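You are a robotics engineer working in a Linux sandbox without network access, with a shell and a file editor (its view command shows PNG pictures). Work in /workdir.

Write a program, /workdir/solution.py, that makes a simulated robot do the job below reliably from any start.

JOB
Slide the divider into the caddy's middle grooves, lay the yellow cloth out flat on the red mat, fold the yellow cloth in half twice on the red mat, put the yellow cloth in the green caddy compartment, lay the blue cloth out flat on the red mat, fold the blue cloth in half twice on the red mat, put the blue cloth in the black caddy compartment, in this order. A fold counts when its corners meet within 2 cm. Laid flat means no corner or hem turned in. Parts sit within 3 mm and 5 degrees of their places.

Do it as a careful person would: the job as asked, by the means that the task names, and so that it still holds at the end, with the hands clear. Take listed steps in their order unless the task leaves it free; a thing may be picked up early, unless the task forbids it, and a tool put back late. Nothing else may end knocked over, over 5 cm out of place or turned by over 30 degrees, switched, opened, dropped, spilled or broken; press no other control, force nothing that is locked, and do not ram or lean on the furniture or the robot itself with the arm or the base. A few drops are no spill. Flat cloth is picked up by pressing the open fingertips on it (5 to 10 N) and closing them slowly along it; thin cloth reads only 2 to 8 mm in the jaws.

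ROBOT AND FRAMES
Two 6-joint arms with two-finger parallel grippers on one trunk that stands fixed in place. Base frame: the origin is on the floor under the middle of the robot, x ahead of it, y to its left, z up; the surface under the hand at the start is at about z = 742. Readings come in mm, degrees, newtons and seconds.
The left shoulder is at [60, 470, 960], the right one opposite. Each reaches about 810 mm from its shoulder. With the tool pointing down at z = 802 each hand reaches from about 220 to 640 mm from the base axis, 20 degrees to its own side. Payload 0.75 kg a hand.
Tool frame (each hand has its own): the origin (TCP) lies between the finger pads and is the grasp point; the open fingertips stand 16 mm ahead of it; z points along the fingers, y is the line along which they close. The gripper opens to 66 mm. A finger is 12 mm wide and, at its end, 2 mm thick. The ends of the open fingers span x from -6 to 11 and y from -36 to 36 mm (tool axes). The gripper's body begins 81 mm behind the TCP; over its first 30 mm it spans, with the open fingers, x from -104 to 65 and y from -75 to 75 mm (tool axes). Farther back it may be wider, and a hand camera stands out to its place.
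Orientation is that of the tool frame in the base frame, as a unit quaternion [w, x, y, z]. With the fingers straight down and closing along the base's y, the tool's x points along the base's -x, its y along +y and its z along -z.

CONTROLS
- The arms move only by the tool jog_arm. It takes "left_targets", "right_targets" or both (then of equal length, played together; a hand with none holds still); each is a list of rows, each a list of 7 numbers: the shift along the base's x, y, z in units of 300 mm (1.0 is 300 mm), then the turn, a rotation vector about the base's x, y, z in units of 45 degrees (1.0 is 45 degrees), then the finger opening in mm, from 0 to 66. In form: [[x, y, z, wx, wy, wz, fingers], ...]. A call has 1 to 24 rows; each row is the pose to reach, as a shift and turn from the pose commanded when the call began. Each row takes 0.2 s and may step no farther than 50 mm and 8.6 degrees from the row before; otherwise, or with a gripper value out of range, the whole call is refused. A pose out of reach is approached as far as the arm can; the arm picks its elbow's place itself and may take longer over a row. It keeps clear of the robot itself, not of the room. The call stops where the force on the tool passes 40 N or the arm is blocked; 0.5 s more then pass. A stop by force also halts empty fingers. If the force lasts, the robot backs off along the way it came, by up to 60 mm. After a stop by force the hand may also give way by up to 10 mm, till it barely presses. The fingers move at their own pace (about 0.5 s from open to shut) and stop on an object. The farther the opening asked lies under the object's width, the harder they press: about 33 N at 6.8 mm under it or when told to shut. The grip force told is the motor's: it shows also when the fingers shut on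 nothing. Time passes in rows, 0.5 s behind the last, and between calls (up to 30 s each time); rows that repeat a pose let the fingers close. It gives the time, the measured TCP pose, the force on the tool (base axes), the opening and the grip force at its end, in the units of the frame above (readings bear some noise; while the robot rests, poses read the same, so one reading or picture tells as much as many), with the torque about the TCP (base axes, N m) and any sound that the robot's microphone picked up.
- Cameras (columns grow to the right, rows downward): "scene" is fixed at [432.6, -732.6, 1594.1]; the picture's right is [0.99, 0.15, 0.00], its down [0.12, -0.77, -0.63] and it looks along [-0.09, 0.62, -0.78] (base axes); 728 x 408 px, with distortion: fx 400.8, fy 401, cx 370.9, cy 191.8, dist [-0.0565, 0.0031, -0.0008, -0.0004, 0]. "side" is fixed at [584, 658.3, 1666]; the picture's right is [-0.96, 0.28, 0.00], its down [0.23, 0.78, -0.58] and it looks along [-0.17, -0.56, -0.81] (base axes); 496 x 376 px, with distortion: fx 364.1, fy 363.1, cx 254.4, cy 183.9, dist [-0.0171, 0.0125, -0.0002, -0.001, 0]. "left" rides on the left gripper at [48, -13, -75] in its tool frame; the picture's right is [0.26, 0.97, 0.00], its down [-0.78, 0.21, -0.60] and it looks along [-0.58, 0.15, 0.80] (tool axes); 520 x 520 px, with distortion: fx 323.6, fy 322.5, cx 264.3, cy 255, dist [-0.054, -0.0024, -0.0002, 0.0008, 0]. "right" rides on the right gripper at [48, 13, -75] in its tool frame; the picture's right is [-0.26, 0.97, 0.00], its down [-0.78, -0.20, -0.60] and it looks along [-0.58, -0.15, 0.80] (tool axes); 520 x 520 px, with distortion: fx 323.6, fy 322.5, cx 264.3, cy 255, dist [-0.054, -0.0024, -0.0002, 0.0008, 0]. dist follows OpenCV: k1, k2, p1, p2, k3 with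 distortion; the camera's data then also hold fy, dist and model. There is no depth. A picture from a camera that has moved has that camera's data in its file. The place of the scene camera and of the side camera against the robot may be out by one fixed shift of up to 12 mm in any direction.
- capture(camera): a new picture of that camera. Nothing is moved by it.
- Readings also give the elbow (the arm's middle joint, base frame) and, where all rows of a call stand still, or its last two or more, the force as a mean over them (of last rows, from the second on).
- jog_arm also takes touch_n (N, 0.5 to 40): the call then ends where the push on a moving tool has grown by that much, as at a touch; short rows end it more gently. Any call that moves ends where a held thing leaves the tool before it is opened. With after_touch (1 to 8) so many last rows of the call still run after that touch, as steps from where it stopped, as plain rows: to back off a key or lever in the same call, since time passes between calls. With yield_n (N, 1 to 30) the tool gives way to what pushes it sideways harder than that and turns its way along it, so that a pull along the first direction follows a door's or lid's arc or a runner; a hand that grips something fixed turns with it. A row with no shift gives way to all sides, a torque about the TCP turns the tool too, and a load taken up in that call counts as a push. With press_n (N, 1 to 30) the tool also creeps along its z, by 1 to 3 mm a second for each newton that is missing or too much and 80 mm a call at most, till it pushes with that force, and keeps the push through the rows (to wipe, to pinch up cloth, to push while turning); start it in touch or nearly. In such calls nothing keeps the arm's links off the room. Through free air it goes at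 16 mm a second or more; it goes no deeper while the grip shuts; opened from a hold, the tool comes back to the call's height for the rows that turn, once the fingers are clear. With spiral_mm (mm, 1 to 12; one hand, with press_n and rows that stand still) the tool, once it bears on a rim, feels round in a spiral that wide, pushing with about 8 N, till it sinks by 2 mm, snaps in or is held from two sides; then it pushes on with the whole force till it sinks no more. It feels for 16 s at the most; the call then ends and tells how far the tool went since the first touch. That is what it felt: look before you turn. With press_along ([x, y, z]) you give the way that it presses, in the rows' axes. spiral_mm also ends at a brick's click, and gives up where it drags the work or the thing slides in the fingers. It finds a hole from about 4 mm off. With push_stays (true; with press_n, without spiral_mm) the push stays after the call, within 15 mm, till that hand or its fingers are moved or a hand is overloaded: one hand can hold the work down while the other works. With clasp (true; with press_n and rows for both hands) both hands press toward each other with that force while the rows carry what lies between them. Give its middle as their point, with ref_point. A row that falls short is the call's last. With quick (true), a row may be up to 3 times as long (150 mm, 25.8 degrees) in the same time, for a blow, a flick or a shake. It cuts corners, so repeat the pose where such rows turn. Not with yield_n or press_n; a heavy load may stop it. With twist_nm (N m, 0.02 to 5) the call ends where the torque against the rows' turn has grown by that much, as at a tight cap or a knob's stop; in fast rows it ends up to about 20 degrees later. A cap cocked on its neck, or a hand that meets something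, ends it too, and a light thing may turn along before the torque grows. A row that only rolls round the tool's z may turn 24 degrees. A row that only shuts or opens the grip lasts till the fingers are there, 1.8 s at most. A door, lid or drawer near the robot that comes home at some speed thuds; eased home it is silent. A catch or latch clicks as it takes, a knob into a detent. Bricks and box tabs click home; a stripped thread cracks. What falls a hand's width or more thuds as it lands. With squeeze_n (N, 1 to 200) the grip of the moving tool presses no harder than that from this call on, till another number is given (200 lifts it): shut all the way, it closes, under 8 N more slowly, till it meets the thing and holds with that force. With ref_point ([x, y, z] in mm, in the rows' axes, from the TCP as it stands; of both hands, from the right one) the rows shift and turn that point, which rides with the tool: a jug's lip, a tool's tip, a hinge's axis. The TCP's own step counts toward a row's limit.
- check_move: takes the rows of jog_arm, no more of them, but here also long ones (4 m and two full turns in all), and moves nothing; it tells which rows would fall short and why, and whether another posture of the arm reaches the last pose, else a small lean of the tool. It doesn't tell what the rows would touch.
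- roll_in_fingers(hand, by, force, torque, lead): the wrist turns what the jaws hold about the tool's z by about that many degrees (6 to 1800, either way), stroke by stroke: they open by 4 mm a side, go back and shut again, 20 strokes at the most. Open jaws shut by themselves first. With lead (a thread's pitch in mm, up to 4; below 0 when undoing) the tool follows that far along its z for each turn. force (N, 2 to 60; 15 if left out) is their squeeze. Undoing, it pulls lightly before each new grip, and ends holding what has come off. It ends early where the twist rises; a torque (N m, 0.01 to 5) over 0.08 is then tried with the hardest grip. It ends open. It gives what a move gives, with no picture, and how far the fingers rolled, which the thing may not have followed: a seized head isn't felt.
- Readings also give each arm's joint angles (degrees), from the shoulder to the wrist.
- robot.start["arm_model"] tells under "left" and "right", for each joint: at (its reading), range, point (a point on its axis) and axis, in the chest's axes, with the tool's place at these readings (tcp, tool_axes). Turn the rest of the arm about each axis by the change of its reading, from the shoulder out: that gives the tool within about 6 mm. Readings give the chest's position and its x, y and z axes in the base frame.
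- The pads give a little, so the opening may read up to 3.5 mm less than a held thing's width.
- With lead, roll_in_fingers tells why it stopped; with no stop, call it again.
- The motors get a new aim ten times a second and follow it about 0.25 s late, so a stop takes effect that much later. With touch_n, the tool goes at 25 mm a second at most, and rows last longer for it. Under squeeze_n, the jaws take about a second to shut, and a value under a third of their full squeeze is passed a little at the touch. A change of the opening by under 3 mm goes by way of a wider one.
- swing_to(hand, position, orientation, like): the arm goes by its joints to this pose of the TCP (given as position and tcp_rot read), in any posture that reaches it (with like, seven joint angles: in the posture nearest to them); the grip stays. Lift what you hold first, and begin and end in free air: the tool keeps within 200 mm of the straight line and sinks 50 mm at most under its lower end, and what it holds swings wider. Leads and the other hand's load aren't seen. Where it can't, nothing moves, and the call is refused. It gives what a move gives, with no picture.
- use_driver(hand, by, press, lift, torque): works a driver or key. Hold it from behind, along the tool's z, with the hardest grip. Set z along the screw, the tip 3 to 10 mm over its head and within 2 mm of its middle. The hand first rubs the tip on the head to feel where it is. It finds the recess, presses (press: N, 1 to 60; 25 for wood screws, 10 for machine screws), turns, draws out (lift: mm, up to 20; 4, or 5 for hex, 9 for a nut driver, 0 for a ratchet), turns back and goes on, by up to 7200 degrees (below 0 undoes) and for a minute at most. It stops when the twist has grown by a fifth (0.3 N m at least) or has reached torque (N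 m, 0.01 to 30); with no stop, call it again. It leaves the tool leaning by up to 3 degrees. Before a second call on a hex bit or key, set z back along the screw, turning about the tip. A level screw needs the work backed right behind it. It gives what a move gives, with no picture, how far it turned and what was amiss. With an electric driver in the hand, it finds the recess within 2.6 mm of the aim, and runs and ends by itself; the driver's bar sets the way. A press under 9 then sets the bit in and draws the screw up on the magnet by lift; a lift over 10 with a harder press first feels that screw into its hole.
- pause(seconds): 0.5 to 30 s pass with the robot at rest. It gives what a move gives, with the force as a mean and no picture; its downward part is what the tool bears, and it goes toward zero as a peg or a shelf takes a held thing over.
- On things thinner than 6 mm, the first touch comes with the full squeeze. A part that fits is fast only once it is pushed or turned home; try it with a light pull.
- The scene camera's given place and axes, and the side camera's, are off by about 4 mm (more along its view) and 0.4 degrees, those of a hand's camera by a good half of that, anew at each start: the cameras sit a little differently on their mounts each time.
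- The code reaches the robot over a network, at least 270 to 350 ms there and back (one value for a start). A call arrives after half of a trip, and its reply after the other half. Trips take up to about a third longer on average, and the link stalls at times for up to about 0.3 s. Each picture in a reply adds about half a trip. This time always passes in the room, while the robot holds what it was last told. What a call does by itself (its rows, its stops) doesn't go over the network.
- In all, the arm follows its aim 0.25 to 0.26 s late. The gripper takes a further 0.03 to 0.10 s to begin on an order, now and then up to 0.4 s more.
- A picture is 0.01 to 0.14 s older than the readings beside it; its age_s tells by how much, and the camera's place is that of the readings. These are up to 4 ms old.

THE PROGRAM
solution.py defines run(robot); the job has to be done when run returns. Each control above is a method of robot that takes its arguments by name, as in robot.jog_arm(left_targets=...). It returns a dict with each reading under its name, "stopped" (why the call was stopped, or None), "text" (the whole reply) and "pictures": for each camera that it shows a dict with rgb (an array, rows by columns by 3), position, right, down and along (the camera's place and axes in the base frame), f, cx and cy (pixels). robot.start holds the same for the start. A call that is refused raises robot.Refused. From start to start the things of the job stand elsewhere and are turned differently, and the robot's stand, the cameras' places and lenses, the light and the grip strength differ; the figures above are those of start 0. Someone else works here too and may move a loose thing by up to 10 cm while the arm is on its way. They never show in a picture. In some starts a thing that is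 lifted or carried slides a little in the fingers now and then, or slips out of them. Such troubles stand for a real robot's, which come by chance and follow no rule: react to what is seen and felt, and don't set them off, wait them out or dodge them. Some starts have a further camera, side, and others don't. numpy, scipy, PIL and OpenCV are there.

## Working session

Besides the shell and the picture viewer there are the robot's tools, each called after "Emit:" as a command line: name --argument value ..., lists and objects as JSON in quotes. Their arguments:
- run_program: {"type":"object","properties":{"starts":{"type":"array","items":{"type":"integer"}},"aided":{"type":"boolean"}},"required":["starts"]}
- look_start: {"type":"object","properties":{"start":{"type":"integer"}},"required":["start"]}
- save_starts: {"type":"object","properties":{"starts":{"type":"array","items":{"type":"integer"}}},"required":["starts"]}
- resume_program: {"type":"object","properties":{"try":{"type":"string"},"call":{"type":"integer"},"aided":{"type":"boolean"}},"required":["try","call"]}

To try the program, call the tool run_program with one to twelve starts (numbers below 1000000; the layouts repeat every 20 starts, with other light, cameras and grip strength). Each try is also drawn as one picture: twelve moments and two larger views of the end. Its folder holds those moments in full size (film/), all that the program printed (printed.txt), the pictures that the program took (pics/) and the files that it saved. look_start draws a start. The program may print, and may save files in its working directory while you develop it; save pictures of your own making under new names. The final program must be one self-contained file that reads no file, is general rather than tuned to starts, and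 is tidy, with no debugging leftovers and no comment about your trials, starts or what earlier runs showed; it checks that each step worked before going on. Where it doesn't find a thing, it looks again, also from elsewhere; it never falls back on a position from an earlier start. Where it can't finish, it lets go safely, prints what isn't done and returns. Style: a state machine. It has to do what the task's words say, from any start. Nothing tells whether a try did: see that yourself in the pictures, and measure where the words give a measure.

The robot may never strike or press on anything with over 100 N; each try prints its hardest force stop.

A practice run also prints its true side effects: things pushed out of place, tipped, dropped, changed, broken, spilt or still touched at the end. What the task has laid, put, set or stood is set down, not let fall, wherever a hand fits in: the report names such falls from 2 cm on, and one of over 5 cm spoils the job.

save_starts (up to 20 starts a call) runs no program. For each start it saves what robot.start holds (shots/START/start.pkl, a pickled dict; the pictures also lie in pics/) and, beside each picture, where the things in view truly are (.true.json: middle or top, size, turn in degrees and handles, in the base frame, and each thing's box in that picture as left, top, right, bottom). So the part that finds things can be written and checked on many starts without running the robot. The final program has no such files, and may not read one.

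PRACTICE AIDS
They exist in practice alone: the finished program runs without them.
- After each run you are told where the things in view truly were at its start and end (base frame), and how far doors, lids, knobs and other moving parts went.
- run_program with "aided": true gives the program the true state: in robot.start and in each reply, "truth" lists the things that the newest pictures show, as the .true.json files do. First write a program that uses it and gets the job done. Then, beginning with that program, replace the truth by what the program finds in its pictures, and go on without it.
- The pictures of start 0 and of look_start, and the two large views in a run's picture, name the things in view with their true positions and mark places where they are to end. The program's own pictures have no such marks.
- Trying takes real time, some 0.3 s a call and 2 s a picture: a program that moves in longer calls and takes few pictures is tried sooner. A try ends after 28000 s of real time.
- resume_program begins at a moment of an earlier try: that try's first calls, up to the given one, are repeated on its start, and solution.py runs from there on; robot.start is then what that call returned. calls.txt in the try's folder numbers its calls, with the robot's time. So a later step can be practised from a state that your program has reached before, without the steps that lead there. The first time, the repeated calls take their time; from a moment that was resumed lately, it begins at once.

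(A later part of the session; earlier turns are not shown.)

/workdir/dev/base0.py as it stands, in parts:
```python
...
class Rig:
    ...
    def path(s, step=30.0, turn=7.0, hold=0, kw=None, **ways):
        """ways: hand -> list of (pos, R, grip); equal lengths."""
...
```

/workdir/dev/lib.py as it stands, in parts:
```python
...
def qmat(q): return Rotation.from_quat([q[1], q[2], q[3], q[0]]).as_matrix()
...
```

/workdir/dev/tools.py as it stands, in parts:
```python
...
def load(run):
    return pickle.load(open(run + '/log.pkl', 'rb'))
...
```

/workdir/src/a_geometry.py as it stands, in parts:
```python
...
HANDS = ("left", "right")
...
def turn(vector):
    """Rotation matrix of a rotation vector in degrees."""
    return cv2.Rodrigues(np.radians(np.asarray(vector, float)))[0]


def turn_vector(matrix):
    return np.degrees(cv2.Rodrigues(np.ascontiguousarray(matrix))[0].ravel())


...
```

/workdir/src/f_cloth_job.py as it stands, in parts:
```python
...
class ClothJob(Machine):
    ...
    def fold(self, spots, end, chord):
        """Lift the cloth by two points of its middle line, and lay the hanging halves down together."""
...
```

View /workdir/pics/o.png

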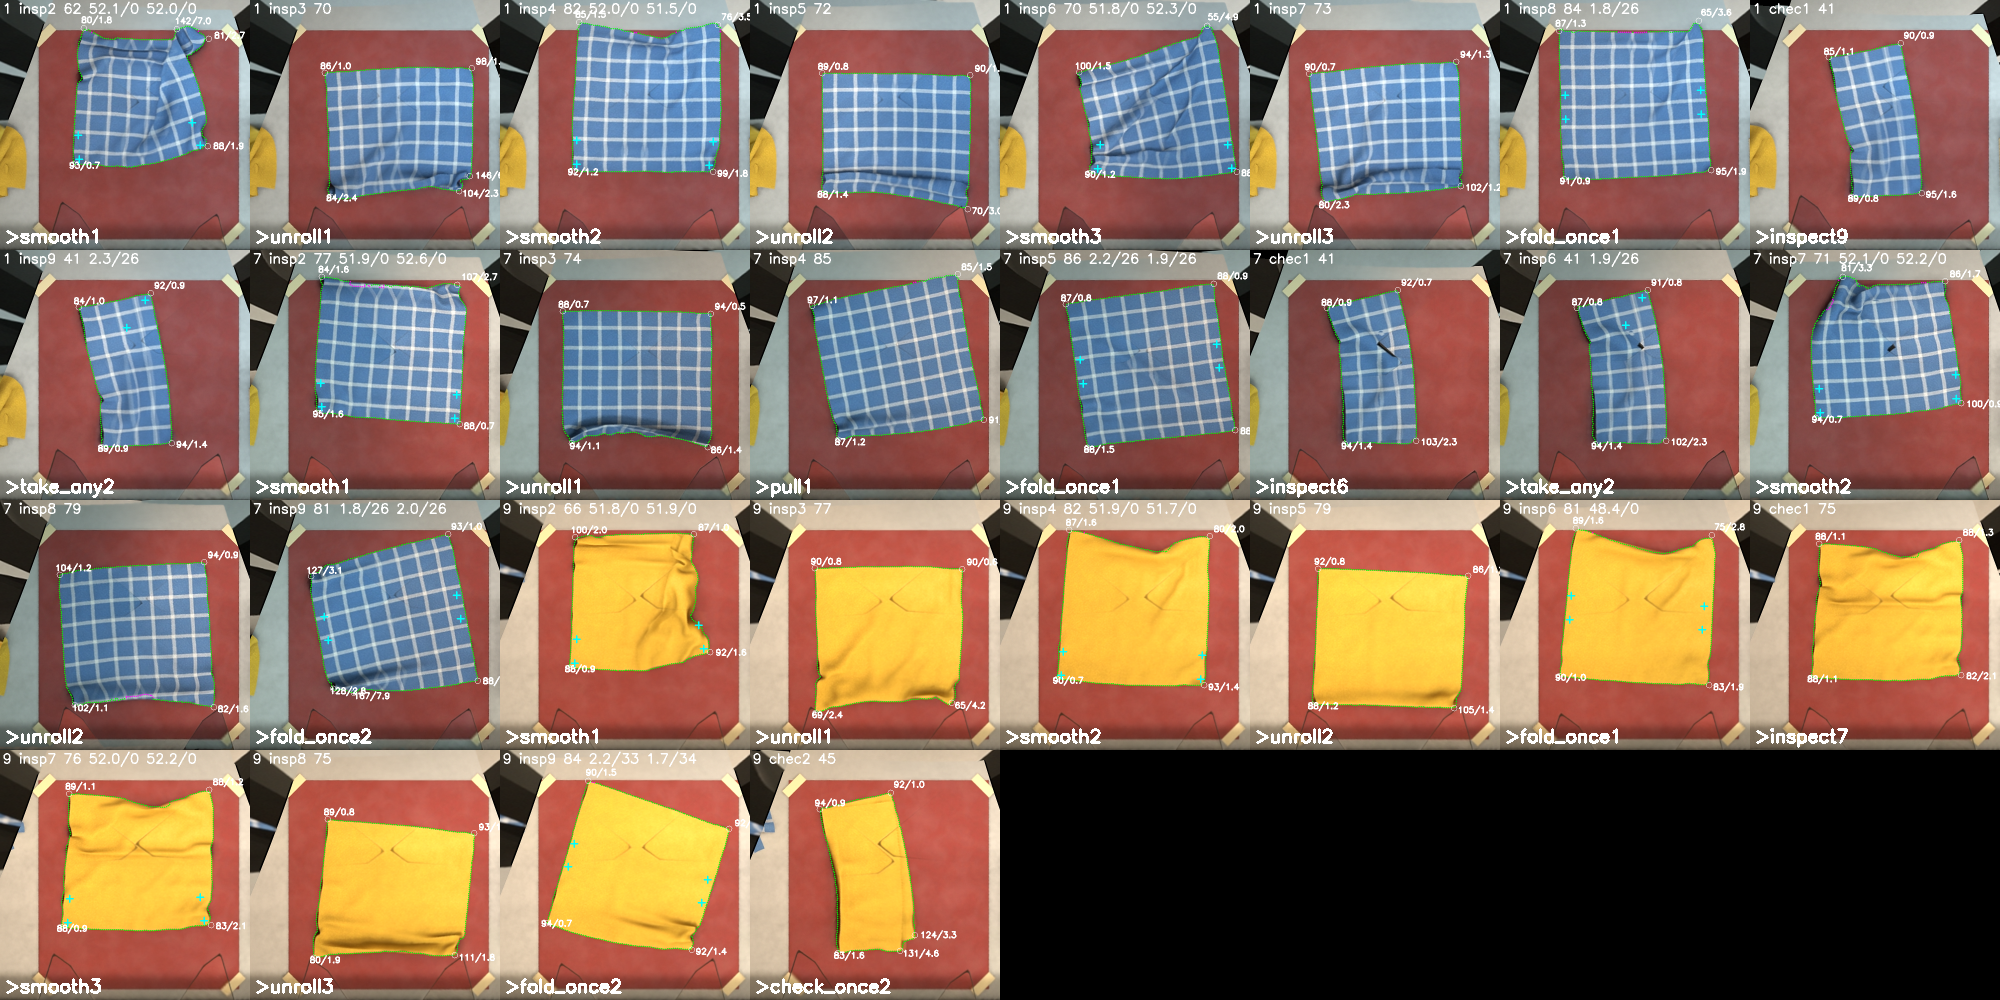

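```bash
cd /workdir; python3 - <<'E'
import re,numpy as np
def tips(l): return {m.group(1):(np.array(m.group(2).split(),float),np.array(m.group(3).split(),float),m.group(4)) for m in re.finditer(r'\| (\w) tip\[([^\]]*)\] aim\[([^\]]*)\].*?F\[([^\]]*)\]',l)}
for k in [0,1,7,9,10,6]:
    for l in open(f'runs/012_start{k}/trace.txt'):
        if re.search(r'fold_once1 fold.(pinch t|lay)|unroll1 sweep',l):
            t=tips(l)
            if len(t)==2: print(k,' '.join(l.split()[1:5]),'REACH' if 'REACH' in l else '','gap %.0f aim %.0f'%(np.linalg.norm((t['l'][0]-t['r'][0])[:2]),np.linalg.norm((t['l'][1]-t['r'][1])[:2])),t['l'][0],t['l'][1],t['r'][0],t['r'][1],t['l'][2],'/',t['r'][2])
E
python3 - <<'E'
import pickle,collections
L=pickle.load(open('/workdir/runs/012_start6/log.pkl','rb'))
print(sum(r.get('real',0) for n,k,r in L), sum(n=='cap' for n,k,r in L), len(L))
c=collections.Counter(); s=collections.Counter(); prev=0
for n,k,r in L:
    if 'clock' in r and n!='cap':
        c[r['tag'].split()[0]]+=r.get('real',0); s[r['tag'].split()[0]]+=r['clock']-prev; prev=r['clock']
for t in c: print(t, round(c[t]), round(s[t]))
E
grep -h clearance runs/012_start*/trace.txt; grep "==" runs/012_start6/trace.txt
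```

```text
0 y:unroll1 sweep t=162.1 n11  gap 259 aim 248 [507.7 156.1 809.7] [511.7 150.8 812.9] [ 522.  -102.5  813.1] [516.8 -96.9 812.9] -7.  4.  0. /  0. -1.  2.
0 y:unroll1 sweep.touch_down t=163.4 n2  gap 244 aim 248 [514.  146.9 770.2] [511.7 150.8 762.9] [516.9 -97.1 766.2] [516.8 -96.9 762.9]  2. -1.  2. / 2. 1. 2.
0 y:unroll1 sweep.touch_down t=164.9 n3  gap 246 aim 250 [508.7 149.6 745.4] [510.  153.6 743.9] [515.9 -96.7 745.5] [516.9 -96.8 743.9]  1. -1.  6. / -3. -3.  6.
0 y:unroll1 sweep t=168.5 n13  gap 232 aim 255 [581.1 146.9 745.8] [591.2 156.  745.8] [587.8 -85.  745.3] [599.1 -98.9 745.1] -13.   5.   6. / -14.  -6.   8.
0 y:unroll1 sweep t=169.8 n2  gap 262 aim 232 [584.  160.3 796.6] [581.2 146.9 815.7] [ 593.9 -101.9  786.4] [587.7 -85.  815.1]  0. -0. -5. / -0.  0. -4.
0 y:fold_once1 fold.pinch t=204.3 n8  gap 268 aim 272 [439.  163.7 743.6] [438.  165.7 743.9] [ 454.4 -104.3  742.7] [ 448.9 -106.4  743. ] -1.  2. 10. / -4. -4.  9.
0 y:fold_once1 fold.pinch t=206.8 n3  gap 268 aim 268 [439.2 163.6 743.7] [439.  163.7 743.6] [ 454.4 -104.3  743. ] [ 454.4 -104.3  742.7] -2.  2.  9. / -2. -1.  1.
0 y:fold_once1 fold.lay t=212.5 n24  gap 259 aim 264 [602.  -69.1 898.3] [604.8 -73.6 917.5] [ 347.4 -114.6  902.5] [ 343.7 -111.4  916.7] -9.  8.  2. /  5.  4. -1.
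0 y:fold_once1 fold.lay t=217.7 n20  gap 256 aim 265 [567.5 113.8 746.7] [577.6 118.4 752.9] [314.5  75.8 755.5] [315.6  81.7 751.7]  5. -4. -4. /  -4. -12.   2.
1 b:unroll1 sweep t=174.0 n11  gap 254 aim 249 [496.5 111.7 809.1] [496.5 109.2 811.9] [ 499.9 -141.8  811.7] [ 505.6 -139.8  812.8] -6.  5.  2. / -5. -3.  2.
1 b:unroll1 sweep.touch_down t=175.2 n2  gap 247 aim 249 [497.4 107.5 768.3] [496.5 109.2 762.1] [ 505.8 -139.6  763.5] [ 505.7 -139.8  762.8]  1. -0.  2. / -6. -3.  1.
1 b:unroll1 sweep.touch_down t=176.7 n3  gap 246 aim 251 [496.7 107.8 745.1] [496.7 110.8 743.1] [ 509.2 -137.9  745.9] [ 505.6 -140.   743.8] -5.  3. 10. / 0. 0. 3.
1 b:unroll1 sweep t=180.7 n16  gap 235 aim 254 [596.2 104.9 744.2] [605.3 115.9 743.8] [ 609.3 -129.8  745.7] [ 617.2 -138.   746.2] -13.   4.   7. / -14.  -6.   6.
1 b:unroll1 sweep t=181.9 n2  gap 265 aim 234 [600.5 121.2 783. ] [595.4 104.3 812.8] [ 610.9 -143.3  786.7] [ 609.3 -129.7  815.5]  1. -1. -4. /  0.  1. -2.
1 b:fold_once1 fold.pinch t=309.6 n8  gap 268 aim 271 [454.1 155.7 742. ] [449.8 157.1 742.4] [ 465.9 -112.   742.9] [ 459.  -114.2  743.3] -4.  3.  9. / -4. -4.  8.
1 b:fold_once1 fold.lay t=316.7 n24  gap 257 aim 255 [571.5 -81.8 890.5] [568.4 -85.1 908.7] [ 316.2 -113.3  904.6] [ 315.  -111.3  916.8] -10.   9.   1. /  2.  3. -3.
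1 b:fold_once1 fold.lay t=321.5 n19  gap 253 aim 262 [537.7 116.2 746.1] [547.1 117.1 752. ] [287.5  79.6 756.5] [287.4  81.2 751. ]  9. -6. -4. / -1. -4.  1.
7 b:unroll1 sweep t=166.4 n11  gap 289 aim 281 [515.4 164.5 812.2] [518.2 164.  812.8] [ 513.1 -124.1  810.8] [ 513.5 -116.7  812.5] -2.  3.  2. / -6. -4.  2.
7 b:unroll1 sweep.touch_down t=167.7 n2  gap 277 aim 281 [520.5 162.5 766.9] [518.2 164.  762.8] [ 515.7 -114.8  765.9] [ 513.6 -116.7  762.5]  1. -2.  2. / -2. -2.  2.
7 b:unroll1 sweep.touch_down t=168.9 n2  gap 279 aim 283 [516.8 164.6 745.1] [516.6 165.  743.8] [ 513.2 -114.3  746.1] [ 512.1 -117.5  743.6] -2. -2.  5. / 2. 0. 3.
7 b:unroll1 sweep t=172.6 n14  gap 273 aim 290 [607.2 165.9 744.5] [612.8 168.2 745. ] [ 597.4 -107.1  745.5] [ 610.3 -121.8  745.5] -12.   6.   5. / -14.  -5.   7.
7 b:unroll1 sweep t=174.0 n2  gap 295 aim 274 [605.6 171.1 790.1] [607.1 166.  814.3] [ 601.1 -123.9  788. ] [ 597.3 -107.6  814.8]  0. -0. -3. /  4.  3. -3.
7 b:fold_once1 fold.pinch t=209.9 n8  gap 269 aim 274 [418.2 114.  743.9] [419.9 117.7 743.9] [ 450.4 -152.6  742.9] [ 451.1 -154.2  743.3] -3.  5.  9. / -5. -4. 10.
7 b:fold_once1 fold.pinch t=211.5 n3  gap 268 aim 269 [418.1 113.8 743.8] [418.2 114.  743.9] [ 450.4 -152.5  742.9] [ 450.4 -152.6  742.9] -4.  4.  8. / -5. -4. 10.
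7 b:fold_once1 fold.lay t=217.3 n24  gap 264 aim 261 [576.  -70.8 909. ] [572.9 -73.8 921.1] [ 315.7 -115.6  906.4] [ 314.4 -112.   916.4] -2.  1.  2. / -2. -5. -2.
7 b:fold_once1 fold.lay t=222.1 n19  gap 254 aim 264 [538.2 114.3 744.1] [547.8 118.4 752.9] [286.5  81.  755.6] [286.6  81.9 753.5] 10. -7. -3. /  -4. -13.   3.
9 y:unroll1 sweep t=172.5 n11  gap 264 aim 252 [512.3 122.3 810.5] [515.7 116.  812.4] [ 514.4 -141.7  811.2] [ 516.  -136.3  812.8] -7.  5.  1. / -6. -6.  2.
9 y:unroll1 sweep.touch_down t=173.8 n2  gap 246 aim 252 [514.7 112.4 764.3] [515.7 116.  762.5] [ 519.  -133.6  765.9] [ 516.  -136.3  762.8] -4.  3.  2. /  0. -1.  2.
9 y:unroll1 sweep.touch_down t=175.1 n2  gap 250 aim 256 [518.2 114.2 746.1] [516.2 118.  743.5] [ 514.5 -136.   745.5] [ 513.9 -138.   743.8]  1. -1.  2. / 0. 1. 2.
9 y:unroll1 sweep t=178.5 n13  gap 239 aim 261 [594.3 109.7 745.1] [602.2 120.2 745.7] [ 587.2 -129.3  744.5] [ 598.3 -140.8  745.3] -13.   6.   6. / -13.  -5.   8.
9 y:unroll1 sweep t=179.8 n2  gap 269 aim 240 [598.1 125.6 788.5] [594.5 110.2 814.4] [ 590.8 -143.6  789. ] [ 587.2 -129.4  814.2]  1. -1. -4. / -0. -0. -3.
9 y:fold_once1 fold.pinch t=264.0 n8  gap 265 aim 266 [464.9 129.4 743. ] [458.9 130.5 743.2] [ 441.8 -134.3  742.6] [ 439.1 -134.9  742.9] -3.  2.  9. / -2. -2.  9.
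9 y:fold_once1 fold.pinch t=276.5 n8  gap 260 aim 259 [466.7 124.6 743.3] [462.  124.9 748.1] [ 444.3 -134.9  742.9] [ 439.9 -132.8  747.6] 0. 0. 9. / -1. -3.  8.
10 b:unroll1 sweep t=166.9 n11  gap 257 aim 247 [514.3 130.5 809.6] [516.  125.5 812.6] [ 518.4 -126.8  810.2] [ 517.9 -121.8  812.6] -5.  5.  1. / -6. -5.  1.
10 b:unroll1 sweep.touch_down t=168.4 n2  gap 244 aim 247 [519.7 122.7 767.5] [516.  125.4 762.7] [ 520.4 -121.   766.3] [ 517.9 -121.8  762.6] 0. 0. 3. / -1. -1.  2.
10 b:unroll1 sweep.touch_down t=170.1 n3  gap 246 aim 249 [511.9 124.7 745. ] [513.6 127.3 743.7] [ 516.6 -121.2  745.5] [ 515.8 -122.1  743.6] -2.  1.  5. / 1. 1. 4.
10 b:unroll1 sweep t=173.8 n14  gap 227 aim 253 [598.8 117.4 744.3] [609.6 130.3 744.5] [ 599.6 -109.2  745.3] [ 612.7 -123.1  745.6] -13.   5.   7. / -12.  -6.   8.
10 b:unroll1 sweep t=175.1 n2  gap 258 aim 227 [600.5 134.3 787.9] [598.5 117.3 813.8] [ 602.2 -123.2  788. ] [ 599.9 -109.4  814.9]  0. -2. -4. /  0.  0. -3.
10 b:fold_once1 fold.pinch t=211.8 n8  gap 267 aim 271 [463.9 131.3 742. ] [464.4 133.8 743.2] [ 459.4 -135.9  742.8] [ 461.4 -137.5  743. ]  0. -0.  9. / -4. -3.  9.
10 b:fold_once1 fold.pinch t=213.5 n3  gap 267 aim 267 [464.4 131.2 742.2] [463.9 131.3 742. ] [ 459.6 -135.8  742.9] [ 459.4 -135.9  742.8] -4.  3.  7. / -3. -3.  9.
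10 b:fold_once1 fold.lay t=218.3 n19  gap 252 aim 257 [575.  -78.8 902.7] [575.6 -79.7 914.6] [ 325.  -112.8  904.3] [ 321.  -111.5  916.6] -0. -0.  2. /  5.  6. -1.
10 b:fold_once1 fold.lay t=222.9 n18  gap 256 aim 262 [544.7 118.9 743.2] [552.6 118.  752.7] [291.6  77.6 755.2] [293.7  80.9 749.5]  9. -6. -3. /  -3. -10.   4.
6 y:unroll1 sweep t=167.3 n11  gap 253 aim 243 [511.6 131.7 809.3] [515.9 128.6 812.7] [ 518.8 -121.6  810.6] [ 518.4 -114.   812.6] -6.  3.  2. / -7. -6.  2.
6 y:unroll1 sweep.touch_down t=168.6 n2  gap 239 aim 243 [519.2 127.1 766. ] [515.9 128.6 762.7] [ 521.8 -112.1  769.8] [ 518.4 -114.   762.6] -2.  1.  2. / 0. 1. 2.
6 y:unroll1 sweep.touch_down t=170.0 n3  gap 243 aim 245 [515.2 129.6 745.8] [513.6 129.3 743.7] [ 515.1 -113.2  744.9] [ 515.8 -115.2  743.6]  0. -1.  2. / 1. 1. 3.
6 y:unroll1 sweep t=173.7 n14  gap 227 aim 251 [604.2 123.9 744.6] [612.7 135.4 745.3] [ 599.1 -103.3  744.8] [ 610.8 -115.4  744.9] -12.   6.   6. / -13.  -6.   7.
6 y:unroll1 sweep t=175.1 n2  gap 257 aim 228 [606.1 138.4 788.6] [604.  124.2 814.2] [ 602.4 -118.9  789.1] [ 599.3 -103.4  814.4]  2. -1. -4. / -1. -0. -4.
6 y:fold_once1 fold.pinch t=211.3 n8  gap 268 aim 275 [467.4 141.  742.5] [463.6 143.7 742.9] [ 466.9 -127.3  741.9] [ 464.  -131.2  742.4] -3.  4.  9. / -6. -5. 10.
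6 y:fold_once1 fold.pinch t=212.9 n3  gap 268 aim 268 [467.5 140.9 742.5] [467.4 141.  742.5] [ 466.9 -127.4  742.1] [ 466.9 -127.3  741.9] -3.  3.  9. / -7. -7.  9.
6 y:fold_once1 fold.lay t=218.7 n24  gap 254 aim 258 [574.1 -76.  901.2] [576.3 -76.2 919.1] [ 322.3 -110.3  904.3] [ 320.3 -111.5  916.6] -7.  7.  0. /  5.  6. -0.
6 y:fold_once1 fold.lay t=223.0 n17  gap 258 aim 263 [546.8 115.9 747. ] [553.3 118.6 752.6] [291.6  80.4 754.1] [293.2  81.  748.9]  9. -5. -4. /  0. -1.  2.
955.0237147808075 65 160
start 13 16
y:inspect1 6 12
y:take_any1 35 17
y:draw_out1 76 14
y:take_tail1 173 35
y:take_neighbour1 114 27
y:inspect2 5 4
y:smooth1 105 35
y:inspect3 2 2
y:unroll1 26 13
y:inspect4 3 3
y:pull1 27 14
y:inspect5 3 3
y:fold_once1 108 30
y:check_once1 4 5
y:fold_twice1 247 95
y:check_twice1 8 8
clearance 6.221309691288994
== y:inspect1 -> take_any t=28 real=71 25k [240 156 104 165] m30 r27
== y:take_any1 -> draw_out t=45 real=109 
== y:draw_out1 -> take_tail t=60 real=185 
== y:take_tail1 -> take_neighbour t=94 real=374 
== y:take_neighbour1 -> inspect t=122 real=508 
== y:inspect2 -> smooth t=125 real=524 77k [308 275 255 279] m21 r17
== y:smooth1 -> inspect t=160 real=637 
== y:inspect3 -> unroll t=162 real=644 76k [294 260 292 267] m11 r8
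== y:unroll1 -> inspect t=175 real=670 
== y:inspect4 -> pull t=178 real=685 84k [301 294 280 289] m6 r11
== y:pull1 -> inspect t=192 real=711 
== y:inspect5 -> fold_once t=195 real=719 88k [302 300 288 297] m5 r3
== y:fold_once1 -> check_once t=225 real=833 
== y:check_once1 -> fold_twice t=230 real=842 43k [154 306 143 281] m11 r10
== y:fold_twice1 -> check_twice t=325 real=1140 
== y:check_twice1 -> stow t=333 real=1153 23k [128 146 165 194] m42 r22
    print(colour, ClothJob(rig, mat, colour, mat.world([5 + (108 if colour == 'blue' else -108), -405])).work())
```

```bash
cd /workdir/dev; cat > an6.py <<'E'
import sys; sys.path.insert(0,'/workdir/dev')
from lib import *
def start_of(k): return pickle.load(open('/workdir/shots/%d/start.pkl'%(k%20),'rb'))
def fk(model, q):
    pts=np.array(model['point'],float); ax=np.array(model['axis'],float); R=np.eye(3); t=np.zeros(3); out=[]
    for j in range(7):
        a=R@ax[j]; p=R@pts[j]+t; out.append((a,p+[0,0,960]))
        T=turn(a*(q[j]-model['at'][j])); R=T@R; t=p+T@(t-p)
    return out
def jac(model,r,h):
    P=np.array(r[h+'_position']); ax=fk(model,r[h+'_joint angles'])
    return np.array([np.r_[np.radians(np.cross(a,P-p)),a] for j,(a,p) in enumerate(ax) if j!=2]).T
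def torques(J,r,h):
    W=np.r_[np.array(r[h+'_contact_force'])/1000*180/np.pi, r[h+'_ft_torque']]
    return -J.T@W
def pairs(run,k):
    st=start_of(k); L=[(n,kw,r) for n,kw,r in load(run) if n!='cap' and 'clock' in r]
    for (n0,k0,r0),(n1,k1,r1) in zip(L,L[1:]):
        if n1!='jog_arm' or r1['stopped'] or 'reach' in r1['text'] or any(not x.endswith('targets') for x in k1): continue
        for h in HANDS:
            if h+'_targets' in k1: yield h,st['arm_model'][h],r0,r1,np.array(k1[h+'_targets']),k0
if __name__=='__main__':
  for k in range(0,12,2):
    A=[];B=[];T=[]
    for h,m,r0,r1,rows,k0 in pairs('/workdir/runs/012_start%d'%k,k):
        J0,J1=jac(m,r0,h),jac(m,r1,h); t0,t1=torques(J0,r0,h),torques(J1,r1,h)
        Rs=turn(rows[-1,3:6]*45)
        d=np.r_[rows[-1,:3]*300-(np.array(r1[h+'_position'])-r0[h+'_position']), turn_vector(Rs@qmat(r0[h+'_tcp_rot'])@qmat(r1[h+'_tcp_rot']).T)]
        X=np.eye(6); X[3:,3:]=Rs
        A.append(J1*t1-X@(J0*t0)); B.append(d); T.append(t1)
    A=np.array(A);B=np.array(B); w=np.array([1,1,1,4,4,4.])
    f=optimize.least_squares(lambda c:((A@c-B)*w).ravel(),np.ones(6)*.3,loss='cauchy',f_scale=1.5)
    res=A@f.x-B
    print(k,len(B),'deg/Nm',f.x,'raw',np.percentile(abs(B),80,axis=0),'res',np.percentile(abs(res),80,axis=0))
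    print('    |tau| p50,p80',np.percentile(np.abs(T),50,axis=0),np.percentile(np.abs(T),80,axis=0))
E
python3 an6.py; python3 -c "
import pickle;m=pickle.load(open('/workdir/shots/0/start.pkl','rb'))['arm_model'];print(m['right'])"
```

```text
0 95 deg/Nm [ 0.32  0.3  -0.01  0.57  0.05  2.17] raw [ 5.92  4.96 12.02  1.19  1.49  0.5 ] res [5.55 4.52 9.24 1.13 1.04 0.5 ]
    |tau| p50,p80 [0.25 1.19 1.32 0.11 0.75 0.07] [0.48 1.73 2.34 0.18 1.77 0.09]
2 144 deg/Nm [ 0.4   0.37 -0.05  0.02  0.06  2.68] raw [ 4.77  5.12 12.6   1.37  1.46  0.81] res [4.82 4.83 9.83 1.02 1.09 0.6 ]
    |tau| p50,p80 [0.24 0.92 1.3  0.09 0.71 0.06] [0.47 1.48 2.26 0.17 1.63 0.09]
4 114 deg/Nm [0.32 0.17 0.07 0.77 0.03 3.07] raw [3.94 5.54 9.57 0.91 1.15 0.55] res [3.36 5.14 7.63 0.85 0.95 0.47]
    |tau| p50,p80 [0.22 1.05 1.74 0.09 1.19 0.06] [0.46 1.46 2.55 0.16 2.08 0.1 ]
6 126 deg/Nm [ 0.14  0.43 -0.09  0.51  0.1   2.19] raw [ 5.    5.89 12.96  1.42  1.58  0.75] res [5.37 4.57 7.63 1.09 1.12 0.58]
    |tau| p50,p80 [0.24 0.89 1.39 0.09 0.64 0.06] [0.43 1.63 2.18 0.17 1.62 0.08]
8 122 deg/Nm [ 0.26  0.27  0.02  1.05 -0.01  2.78] raw [ 5.63  5.02 11.47  1.31  1.19  0.71] res [4.71 4.22 9.21 1.01 0.93 0.58]
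    |tau| p50,p80 [0.27 1.02 1.31 0.1  0.98 0.06] [0.51 1.73 2.52 0.16 1.88 0.08]
10 123 deg/Nm [ 0.26  0.48 -0.11  0.66  0.06  2.4 ] raw [ 4.21  4.33 12.58  1.46  1.32  0.64] res [4.96 3.86 6.38 0.99 0.88 0.51]
    |tau| p50,p80 [0.22 0.94 1.11 0.1  0.8  0.06] [0.46 1.6  2.29 0.19 1.65 0.1 ]
{'at': [61.54, 23.82, 0.0, 77.5, 0.05, 79.97, 61.13], 'range': [[-175.0, 175.0], [-104.0, 70.0], [0.0, 0.0], [2.0, 178.0], [-175.0, 175.0], [-105.0, 126.0], [-175.0, 175.0]], 'point': [[60.0, -470.0, -48.0], [60.0, -470.0, 0.0], [60.0, -470.0, 0.0], [143.7, -315.6, 250.4], [237.1, -143.2, 211.2], [283.9, -57.0, 191.6], [282.7, -59.0, 86.8]], 'axis': [[0.0, 0.0, 1.0], [-0.8792, 0.4765, 0.0], [0.0, 0.0, 0.0], [-0.8792, 0.4765, 0.0], [0.4672, 0.8621, -0.1962], [-0.8791, 0.4766, 0.0008], [-0.0114, -0.0193, -0.9997]], 'slides': [False, False, False, False, False, False, False], 'tcp': [281.7, -60.8, -8.1], 'tool_axes': [[-0.9999, -0.0061, 0.0107], [-0.0063, 0.9998, -0.0192], [-0.0106, -0.0193, -0.9998]]}
```

```bash
cd /workdir/dev; cat > an7.py <<'E'
from an6 import *
def series(run,k):
    st=start_of(k); L=[(n,kw,r) for n,kw,r in load(run) if n!='cap' and 'clock' in r]
    out=[]
    for (n0,k0,r0),(n1,k1,r1) in zip(L,L[1:]):
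        if n1!='jog_arm': continue
        plain=not(r1['stopped'] or 'reach' in r1['text'] or any(not x.endswith('targets') for x in k1))
        for h in HANDS:
            if h+'_targets' not in k1: continue
            m=st['arm_model'][h]; rows=np.array(k1[h+'_targets']); J1=jac(m,r1,h)
            Rs=turn(rows[-1,3:6]*45)
            d=np.r_[rows[-1,:3]*300-(np.array(r1[h+'_position'])-r0[h+'_position']), turn_vector(Rs@qmat(r0[h+'_tcp_rot'])@qmat(r1[h+'_tcp_rot']).T)]
            prev=rows[-2] if len(rows)>1 else np.zeros(7)
            last=np.r_[(rows[-1,:3]-prev[:3])*300, turn_vector(Rs@turn(prev[3:6]*45).T)]
            out.append((h,plain,np.linalg.solve(J1,d),np.linalg.solve(J1,last),r1,d,len(rows)))
    return out
if __name__=='__main__':
    np.set_printoptions(precision=2,formatter={'float':lambda x:'%5.2f'%x})
    for h,plain,e,last,r,d,n in series('/workdir/runs/012_start6',6)[:130]:
        if h=='left': print('P' if plain else '-',n,'miss',e,'last',np.round(last,1),'d',d[:3].round(),'tau',torques(jac(start_of(6)['arm_model'][h],r,h),r,h)[:3],r['tag'][2:30])
E
python3 an7.py
```

```text
P 7 miss [-0.52 -0.59  0.18  0.46 -0.96 -0.37] last [-2.70  0.30  1.50  2.90 -4.80 -10.00] d [ 4.00  0.00  4.00] tau [-0.08  0.18  1.59] art 
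P 10 miss [ 0.49 -1.85  2.97 -1.90 -2.78  0.21] last [-0.70  9.40 -18.30 -0.80 10.80 -6.50] d [ 1.00  1.00  2.00] tau [-0.26 -0.74 -2.20] art 
P 5 miss [ 0.06 -1.51  1.94  0.82 -1.10  0.51] last [ 1.40 -4.30  4.40 -0.20  0.50  7.40] d [-6.00 -0.00  2.00] tau [ 0.60  0.09  2.18] art 
P 7 miss [-0.86 -1.25  1.76  1.66 -1.44 -0.55] last [ 3.00 -2.30 -0.20  0.30  2.50  9.20] d [-2.00  2.00 -1.00] tau [ 0.02 -0.43  0.43] art 
P 10 miss [ 0.34  0.30  0.45 -1.58 -1.69 -0.46] last [-1.00  2.00 -2.10  0.10  0.30 -7.50] d [ 6.00 -0.00 -5.00] tau [-0.24 -0.65 -2.18] inspect1 see
P 6 miss [-0.06 -0.52  0.94  0.37 -0.31  0.69] last [-4.20 -4.50  4.30 -0.20  0.00  2.00] d [-3.00  0.00 -2.00] tau [-0.30  0.09  1.89] inspect1 see
P 12 miss [ 1.28  0.65 -1.19 -1.45 -0.64  0.72] last [ 0.50  2.90 -1.50 -0.10 -1.30 -6.40] d [ 6.00 -7.00  1.00] tau [ 0.01 -0.08 -1.81] take_any1 take
P 3 miss [-0.21  0.43  0.52  0.12 -0.21  0.14] last [ 0.40  5.00 -0.10 -0.60 -5.40 -2.50] d [-3.00  3.00 -5.00] tau [-0.03  0.56  0.32] take_any1 take.pinch.touch_d
P 3 miss [-0.26 -0.03 -0.20 -0.15  0.60  0.42] last [-0.10  1.00  0.40  0.00 -1.10  0.00] d [ 1.00  2.00  1.00] tau [-0.09  0.59  0.36] take_any1 take.pinch.touch_d
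- 8 miss [ 0.03 -0.37  0.04 -0.28  0.53  0.14] last [-0.00 -0.00 -0.00  0.00  0.00  0.00] d [-1.00  1.00  2.00] tau [ 0.02  2.77  0.37] take_any1 take.pinch
P 24 miss [-0.01 -1.47 -0.09  0.19 -0.03 -0.22] last [-0.10 -0.60  1.50  0.00  0.80 -0.00] d [-2.00  3.00 18.00] tau [-0.39  0.87  1.58] draw_out1 
P 21 miss [-0.41  3.29 -1.60 -0.01 -1.37 -0.43] last [-2.50 -1.40  5.90  0.00 -4.50 -0.80] d [ 7.00 -3.00 -12.00] tau [-0.08 -0.09  1.56] draw_out1 
P 20 miss [ 0.01 -2.06  2.81 -0.20 -0.48 -0.12] last [-0.00 -0.00 -0.00 -0.00  0.00  0.00] d [-6.00  4.00  4.00] tau [-0.18  1.24  1.03] take_tail1 lay
P 18 miss [ 0.48  0.47 -1.62  0.45  0.41  0.44] last [ 2.70 -0.30  3.00  0.10 -2.70  2.60] d [ 1.00 -10.00  2.00] tau [ 0.25 -0.34  1.51] take_tail1 lay
P 6 miss [-0.04 -0.51 -0.01  0.25  0.09 -0.58] last [ 0.00 -3.20 -1.30  0.00  4.50 -0.00] d [ 0.00 -1.00  4.00] tau [ 0.15 -1.40 -0.69] take_tail1 let_go.let_go
P 13 miss [-1.53 -3.04  6.21  1.96 -3.85 -0.34] last [-0.90  4.00 -9.80  0.20  5.90  6.00] d [ 0.00  9.00 -5.00] tau [-0.17 -1.05 -2.35] take_neighbour1 see
P 5 miss [ 0.33  1.81 -3.36  0.31  1.53 -0.25] last [ 0.30  3.50 -0.30  3.30 -6.60 -0.30] d [-0.00 -7.00 -0.00] tau [ 0.12  0.67 -0.08] take_neighbour1 take
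P 3 miss [ 0.20  0.18 -0.80 -0.05  0.13 -0.11] last [ 0.10  4.70 -2.50  0.20 -1.50 -0.50] d [ 0.00 -3.00  2.00] tau [-0.37 -0.98 -2.65] take_neighbour1 take.pinch.t
P 2 miss [-0.02 -0.18  0.64  0.03 -0.30 -0.27] last [ 0.20  1.50 -1.40  0.00 -0.40 -0.10] d [-1.00  1.00 -1.00] tau [-0.79 -0.57 -2.38] take_neighbour1 take.pinch.t
- 8 miss [-0.57 -1.20  2.24 -0.36  0.01  0.17] last [-0.00 -0.00  0.00  0.00  0.00  0.00] d [ 1.00  9.00  0.00] tau [ 0.16  6.02  2.88] take_neighbour1 take.pinch
P 15 miss [-0.72 -2.54  1.99  0.21 -0.58  0.38] last [-0.00 -0.00  0.00  0.00  0.00  0.00] d [-0.00 10.00  8.00] tau [-0.83 -0.27  3.26] take_neighbour1 lay
P 17 miss [-0.99  2.41 -4.70 -0.82  2.57 -0.23] last [-1.20  1.70 -0.70  0.40 -5.90 -1.70] d [12.00  7.00 -1.00] tau [-1.93  1.57  1.47] take_neighbour1 lay
P 6 miss [ 1.52 -2.51  1.53  0.57 -0.71  0.48] last [-0.00 -3.00  0.50 -0.00  2.50  0.00] d [-8.00 -16.00 19.00] tau [ 0.22  0.69  2.80] take_neighbour1 start_again.
P 13 miss [ 1.82 -3.49  6.78 -2.42 -5.86  0.07] last [ 0.50 -1.80 -0.60 -0.30  3.60 -6.00] d [-8.00 -1.00 -9.00] tau [-0.12 -1.29 -0.42] inspect2 see
P 7 miss [-1.22  1.85 -0.14  2.44 -1.03 -1.32] last [ 1.90  2.40  0.90 -0.60 -3.20  8.40] d [ 3.00 -1.00 -14.00] tau [-0.11  0.49  0.12] smooth1 take
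P 4 miss [-0.30 -0.14 -0.27 -0.26  0.32 -0.20] last [-0.30  3.80 -0.20  0.70 -3.40 -1.50] d [ 3.00  1.00  2.00] tau [-0.20 -0.17 -0.93] smooth1 take.pinch.touch_dow
P 2 miss [-0.10  0.26 -0.46 -0.06 -0.26 -0.06] last [-0.30  1.20 -0.30 -0.10 -0.90 -0.20] d [ 3.00 -2.00 -0.00] tau [-0.43  0.10 -1.04] smooth1 take.pinch.touch_dow
- 8 miss [ 0.02 -0.30  0.31  0.03  0.44  0.42] last [-0.00 -0.00  0.00  0.00  0.00  0.00] d [-2.00  2.00  1.00] tau [-0.18  3.28 -0.08] smooth1 take.pinch
P 3 miss [-0.05 -0.01  0.05  0.15 -0.04 -0.15] last [-0.00 -0.00  0.00  0.00  0.00  0.00] d [-0.00  0.00 -0.00] tau [ 0.04  1.74  1.56] smooth1 take.pinch
P 16 miss [ 0.22 -1.76  1.35 -0.47 -0.48  0.15] last [-0.00 -0.00 -0.00 -0.00  0.00  0.00] d [-4.00  1.00 11.00] tau [-0.27  1.27  1.07] smooth1 lay
P 22 miss [-0.76  2.33 -1.91  1.29  0.05 -1.67] last [-1.50  2.40 -1.90  0.00 -0.50 -1.50] d [ 6.00 -4.00 -10.00] tau [-0.15  0.84 -1.02] smooth1 lay
P 6 miss [ 0.49 -1.32 -0.45 -0.04  0.78  0.34] last [ 0.00 -3.30 -1.10  0.10  4.40 -0.10] d [-1.00 -5.00 11.00] tau [ 0.29 -1.01 -0.73] smooth1 let_go.let_go
P 6 miss [-0.08 -1.70  3.77 -1.67 -2.09 -0.45] last [-2.50  2.70 -10.90  0.30  8.40 -8.90] d [-2.00  9.00 -7.00] tau [-0.21 -0.21 -1.73] inspect3 see
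P 11 miss [-0.30 -0.02 -0.48  0.96 -0.66 -0.33] last [-0.00  3.00 -1.10 -0.40 -3.30  6.40] d [ 4.00 -3.00  3.00] tau [-0.51  0.23 -1.57] unroll1 sweep
P 2 miss [ 0.03 -0.10  0.87  0.18 -0.49 -0.15] last [-0.10  2.70  0.00  0.40 -3.30 -0.00] d [-3.00  1.00 -3.00] tau [-0.24  0.76 -0.01] unroll1 sweep.touch_down
P 3 miss [ 0.17  0.30 -0.27 -0.17  0.49  0.31] last [ 0.00  0.60  0.50  0.00 -1.00  0.00] d [-2.00 -0.00 -2.00] tau [-0.43  1.24  0.77] unroll1 sweep.touch_down
- 14 miss [-1.20  0.23 -0.58 -0.28  0.27 -0.39] last [-0.50  2.30 -4.60  0.10  2.30 -0.40] d [ 8.00 11.00  1.00] tau [-1.01  1.28 -1.75] unroll1 sweep
P 2 miss [ 1.14 -2.38  0.05  0.22  0.39 -0.02] last [-0.00 -2.60 -1.60  0.00  4.30 -0.10] d [-2.00 -14.00 25.00] tau [-0.00 -2.35 -0.91] unroll1 sweep
P 11 miss [ 1.81 -3.73  8.16 -2.60 -5.78  0.27] last [ 0.80 -2.20 -0.80  0.00  4.50 -5.20] d [-12.00  2.00 -14.00] tau [ 0.21 -0.82 -0.36] inspect4 see
P 10 miss [-1.37  1.52  0.59  2.69 -2.61 -1.74] last [ 1.40  2.50  0.80 -0.30 -3.00  8.30] d [ 3.00 -0.00 -14.00] tau [-0.10  0.42 -0.58] pull1 sweep
P 2 miss [-0.70  0.47 -0.23  0.53 -0.11 -0.79] last [-0.70  4.00  0.30  1.60 -4.60 -1.20] d [ 3.00  2.00 -3.00] tau [ 0.11  0.80  0.56] pull1 sweep.touch_down
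P 2 miss [ 0.13  0.04 -0.24 -0.39  0.25  0.44] last [-0.50  1.50 -0.20  0.30 -1.20 -0.60] d [ 0.00 -1.00  1.00] tau [ 0.05  3.42  1.20] pull1 sweep.touch_down
- 7 miss [ 1.53 -0.51  1.05  0.25  1.05  0.49] last [ 0.80 -0.80  1.70  0.00 -0.90  0.70] d [-15.00 -0.00 -0.00] tau [ 1.41  4.06  5.21] pull1 sweep
P 2 miss [-1.02 -1.56 -1.21 -0.00 -0.40 -0.56] last [-0.00 -4.20 -1.20 -0.00  5.40  0.10] d [14.00 -6.00 16.00] tau [ 0.23 -1.21 -0.78] pull1 sweep
P 10 miss [ 0.38 -1.57  3.59 -2.05 -3.07 -0.24] last [-1.30  1.30 -6.30 -0.00  5.10 -7.80] d [-0.00  5.00 -7.00] tau [-0.04 -0.68 -2.18] inspect5 see
P 8 miss [ 0.23  0.31  0.27  0.23 -0.36  0.55] last [ 0.00  1.80  1.80  0.00 -3.60  0.00] d [-2.00 -2.00 -4.00] tau [-0.03  1.44  1.15] fold_once1 fold
P 3 miss [ 0.06  0.22 -0.36  0.45  0.19 -0.02] last [ 0.10  2.90  0.40  0.10 -3.20  0.20] d [-0.00 -2.00 -0.00] tau [ 0.61  1.24  0.85] fold_once1 fold.pinch.touch_
P 2 miss [-0.07  0.17 -0.52  0.27 -0.41 -0.15] last [ 0.10  1.30 -0.30  0.20 -0.90  0.10] d [ 3.00 -3.00  1.00] tau [ 0.06  1.02 -1.75] fold_once1 fold.pinch.touch_
- 8 miss [ 0.08 -0.27  0.46 -0.16  0.72 -0.15] last [-0.00 -0.00 -0.00  0.00  0.00  0.00] d [-4.00  2.00  0.00] tau [ 0.62  3.75  0.66] fold_once1 fold.pinch
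P 3 miss [-0.00 -0.02  0.05  0.00 -0.03 -0.00] last [-0.00 -0.00 -0.00  0.00  0.00  0.00] d [-0.00  0.00  0.00] tau [ 0.30  3.89  0.76] fold_once1 fold.pinch
P 24 miss [-0.05 -2.05  1.70 -0.22 -1.85 -0.17] last [-0.00 -0.00  0.00  0.00  0.00  0.00] d [ 2.00  0.00 17.00] tau [-0.14 -0.42 -1.69] fold_once1 fold.lay
P 17 miss [-0.42 -0.22 -0.73 -0.51  0.28 -0.31] last [-2.20 -2.30  7.00  3.90 -4.60 -5.60] d [ 6.00  3.00  5.00] tau [ 0.83 -0.54  2.03] fold_once1 fold.lay
P 6 miss [-0.20  0.07 -0.24 -0.50  0.41  0.69] last [-0.40 -2.70 -0.30 -0.60  3.00  0.90] d [ 1.00  3.00 -0.00] tau [-0.37 -1.44 -0.17] fold_once1 fold.let_go.let_g
P 18 miss [ 0.24 -2.28  4.44  1.73 -2.89  0.92] last [ 0.60 -0.80 -1.00 -0.80  2.70  3.00] d [-11.00 -2.00 -5.00] tau [ 0.25 -1.14 -0.55] check_once1 see
P 9 miss [ 0.06 -0.34 -0.12  0.26  0.25 -0.01] last [ 0.00 -0.20  0.50  0.20 -0.40  0.10] d [-2.00 -1.00  3.00] tau [ 0.24  0.30  2.20] fold_twice1 see
P 24 miss [-0.97 -0.58  3.02  1.38 -4.75 -1.26] last [-0.20  0.20  0.70  0.90 -1.00  6.10] d [ 5.00  2.00 -9.00] tau [ 0.17  0.92  0.71] fold_twice1 fold
P 13 miss [ 0.10  0.33 -1.31  1.28  0.13 -1.36] last [ 2.10  4.70 -4.70 -0.50 -0.50  2.30] d [ 3.00 -8.00  5.00] tau [-0.33 -0.38 -2.03] fold_twice1 fold
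P 3 miss [ 0.07  0.02  1.04  0.33 -0.60 -0.83] last [ 0.00  3.20 -0.20  1.80 -3.10 -2.30] d [-4.00  2.00 -5.00] tau [ 0.09  1.73  1.01] fold_twice1 fold.pinch.touch
```

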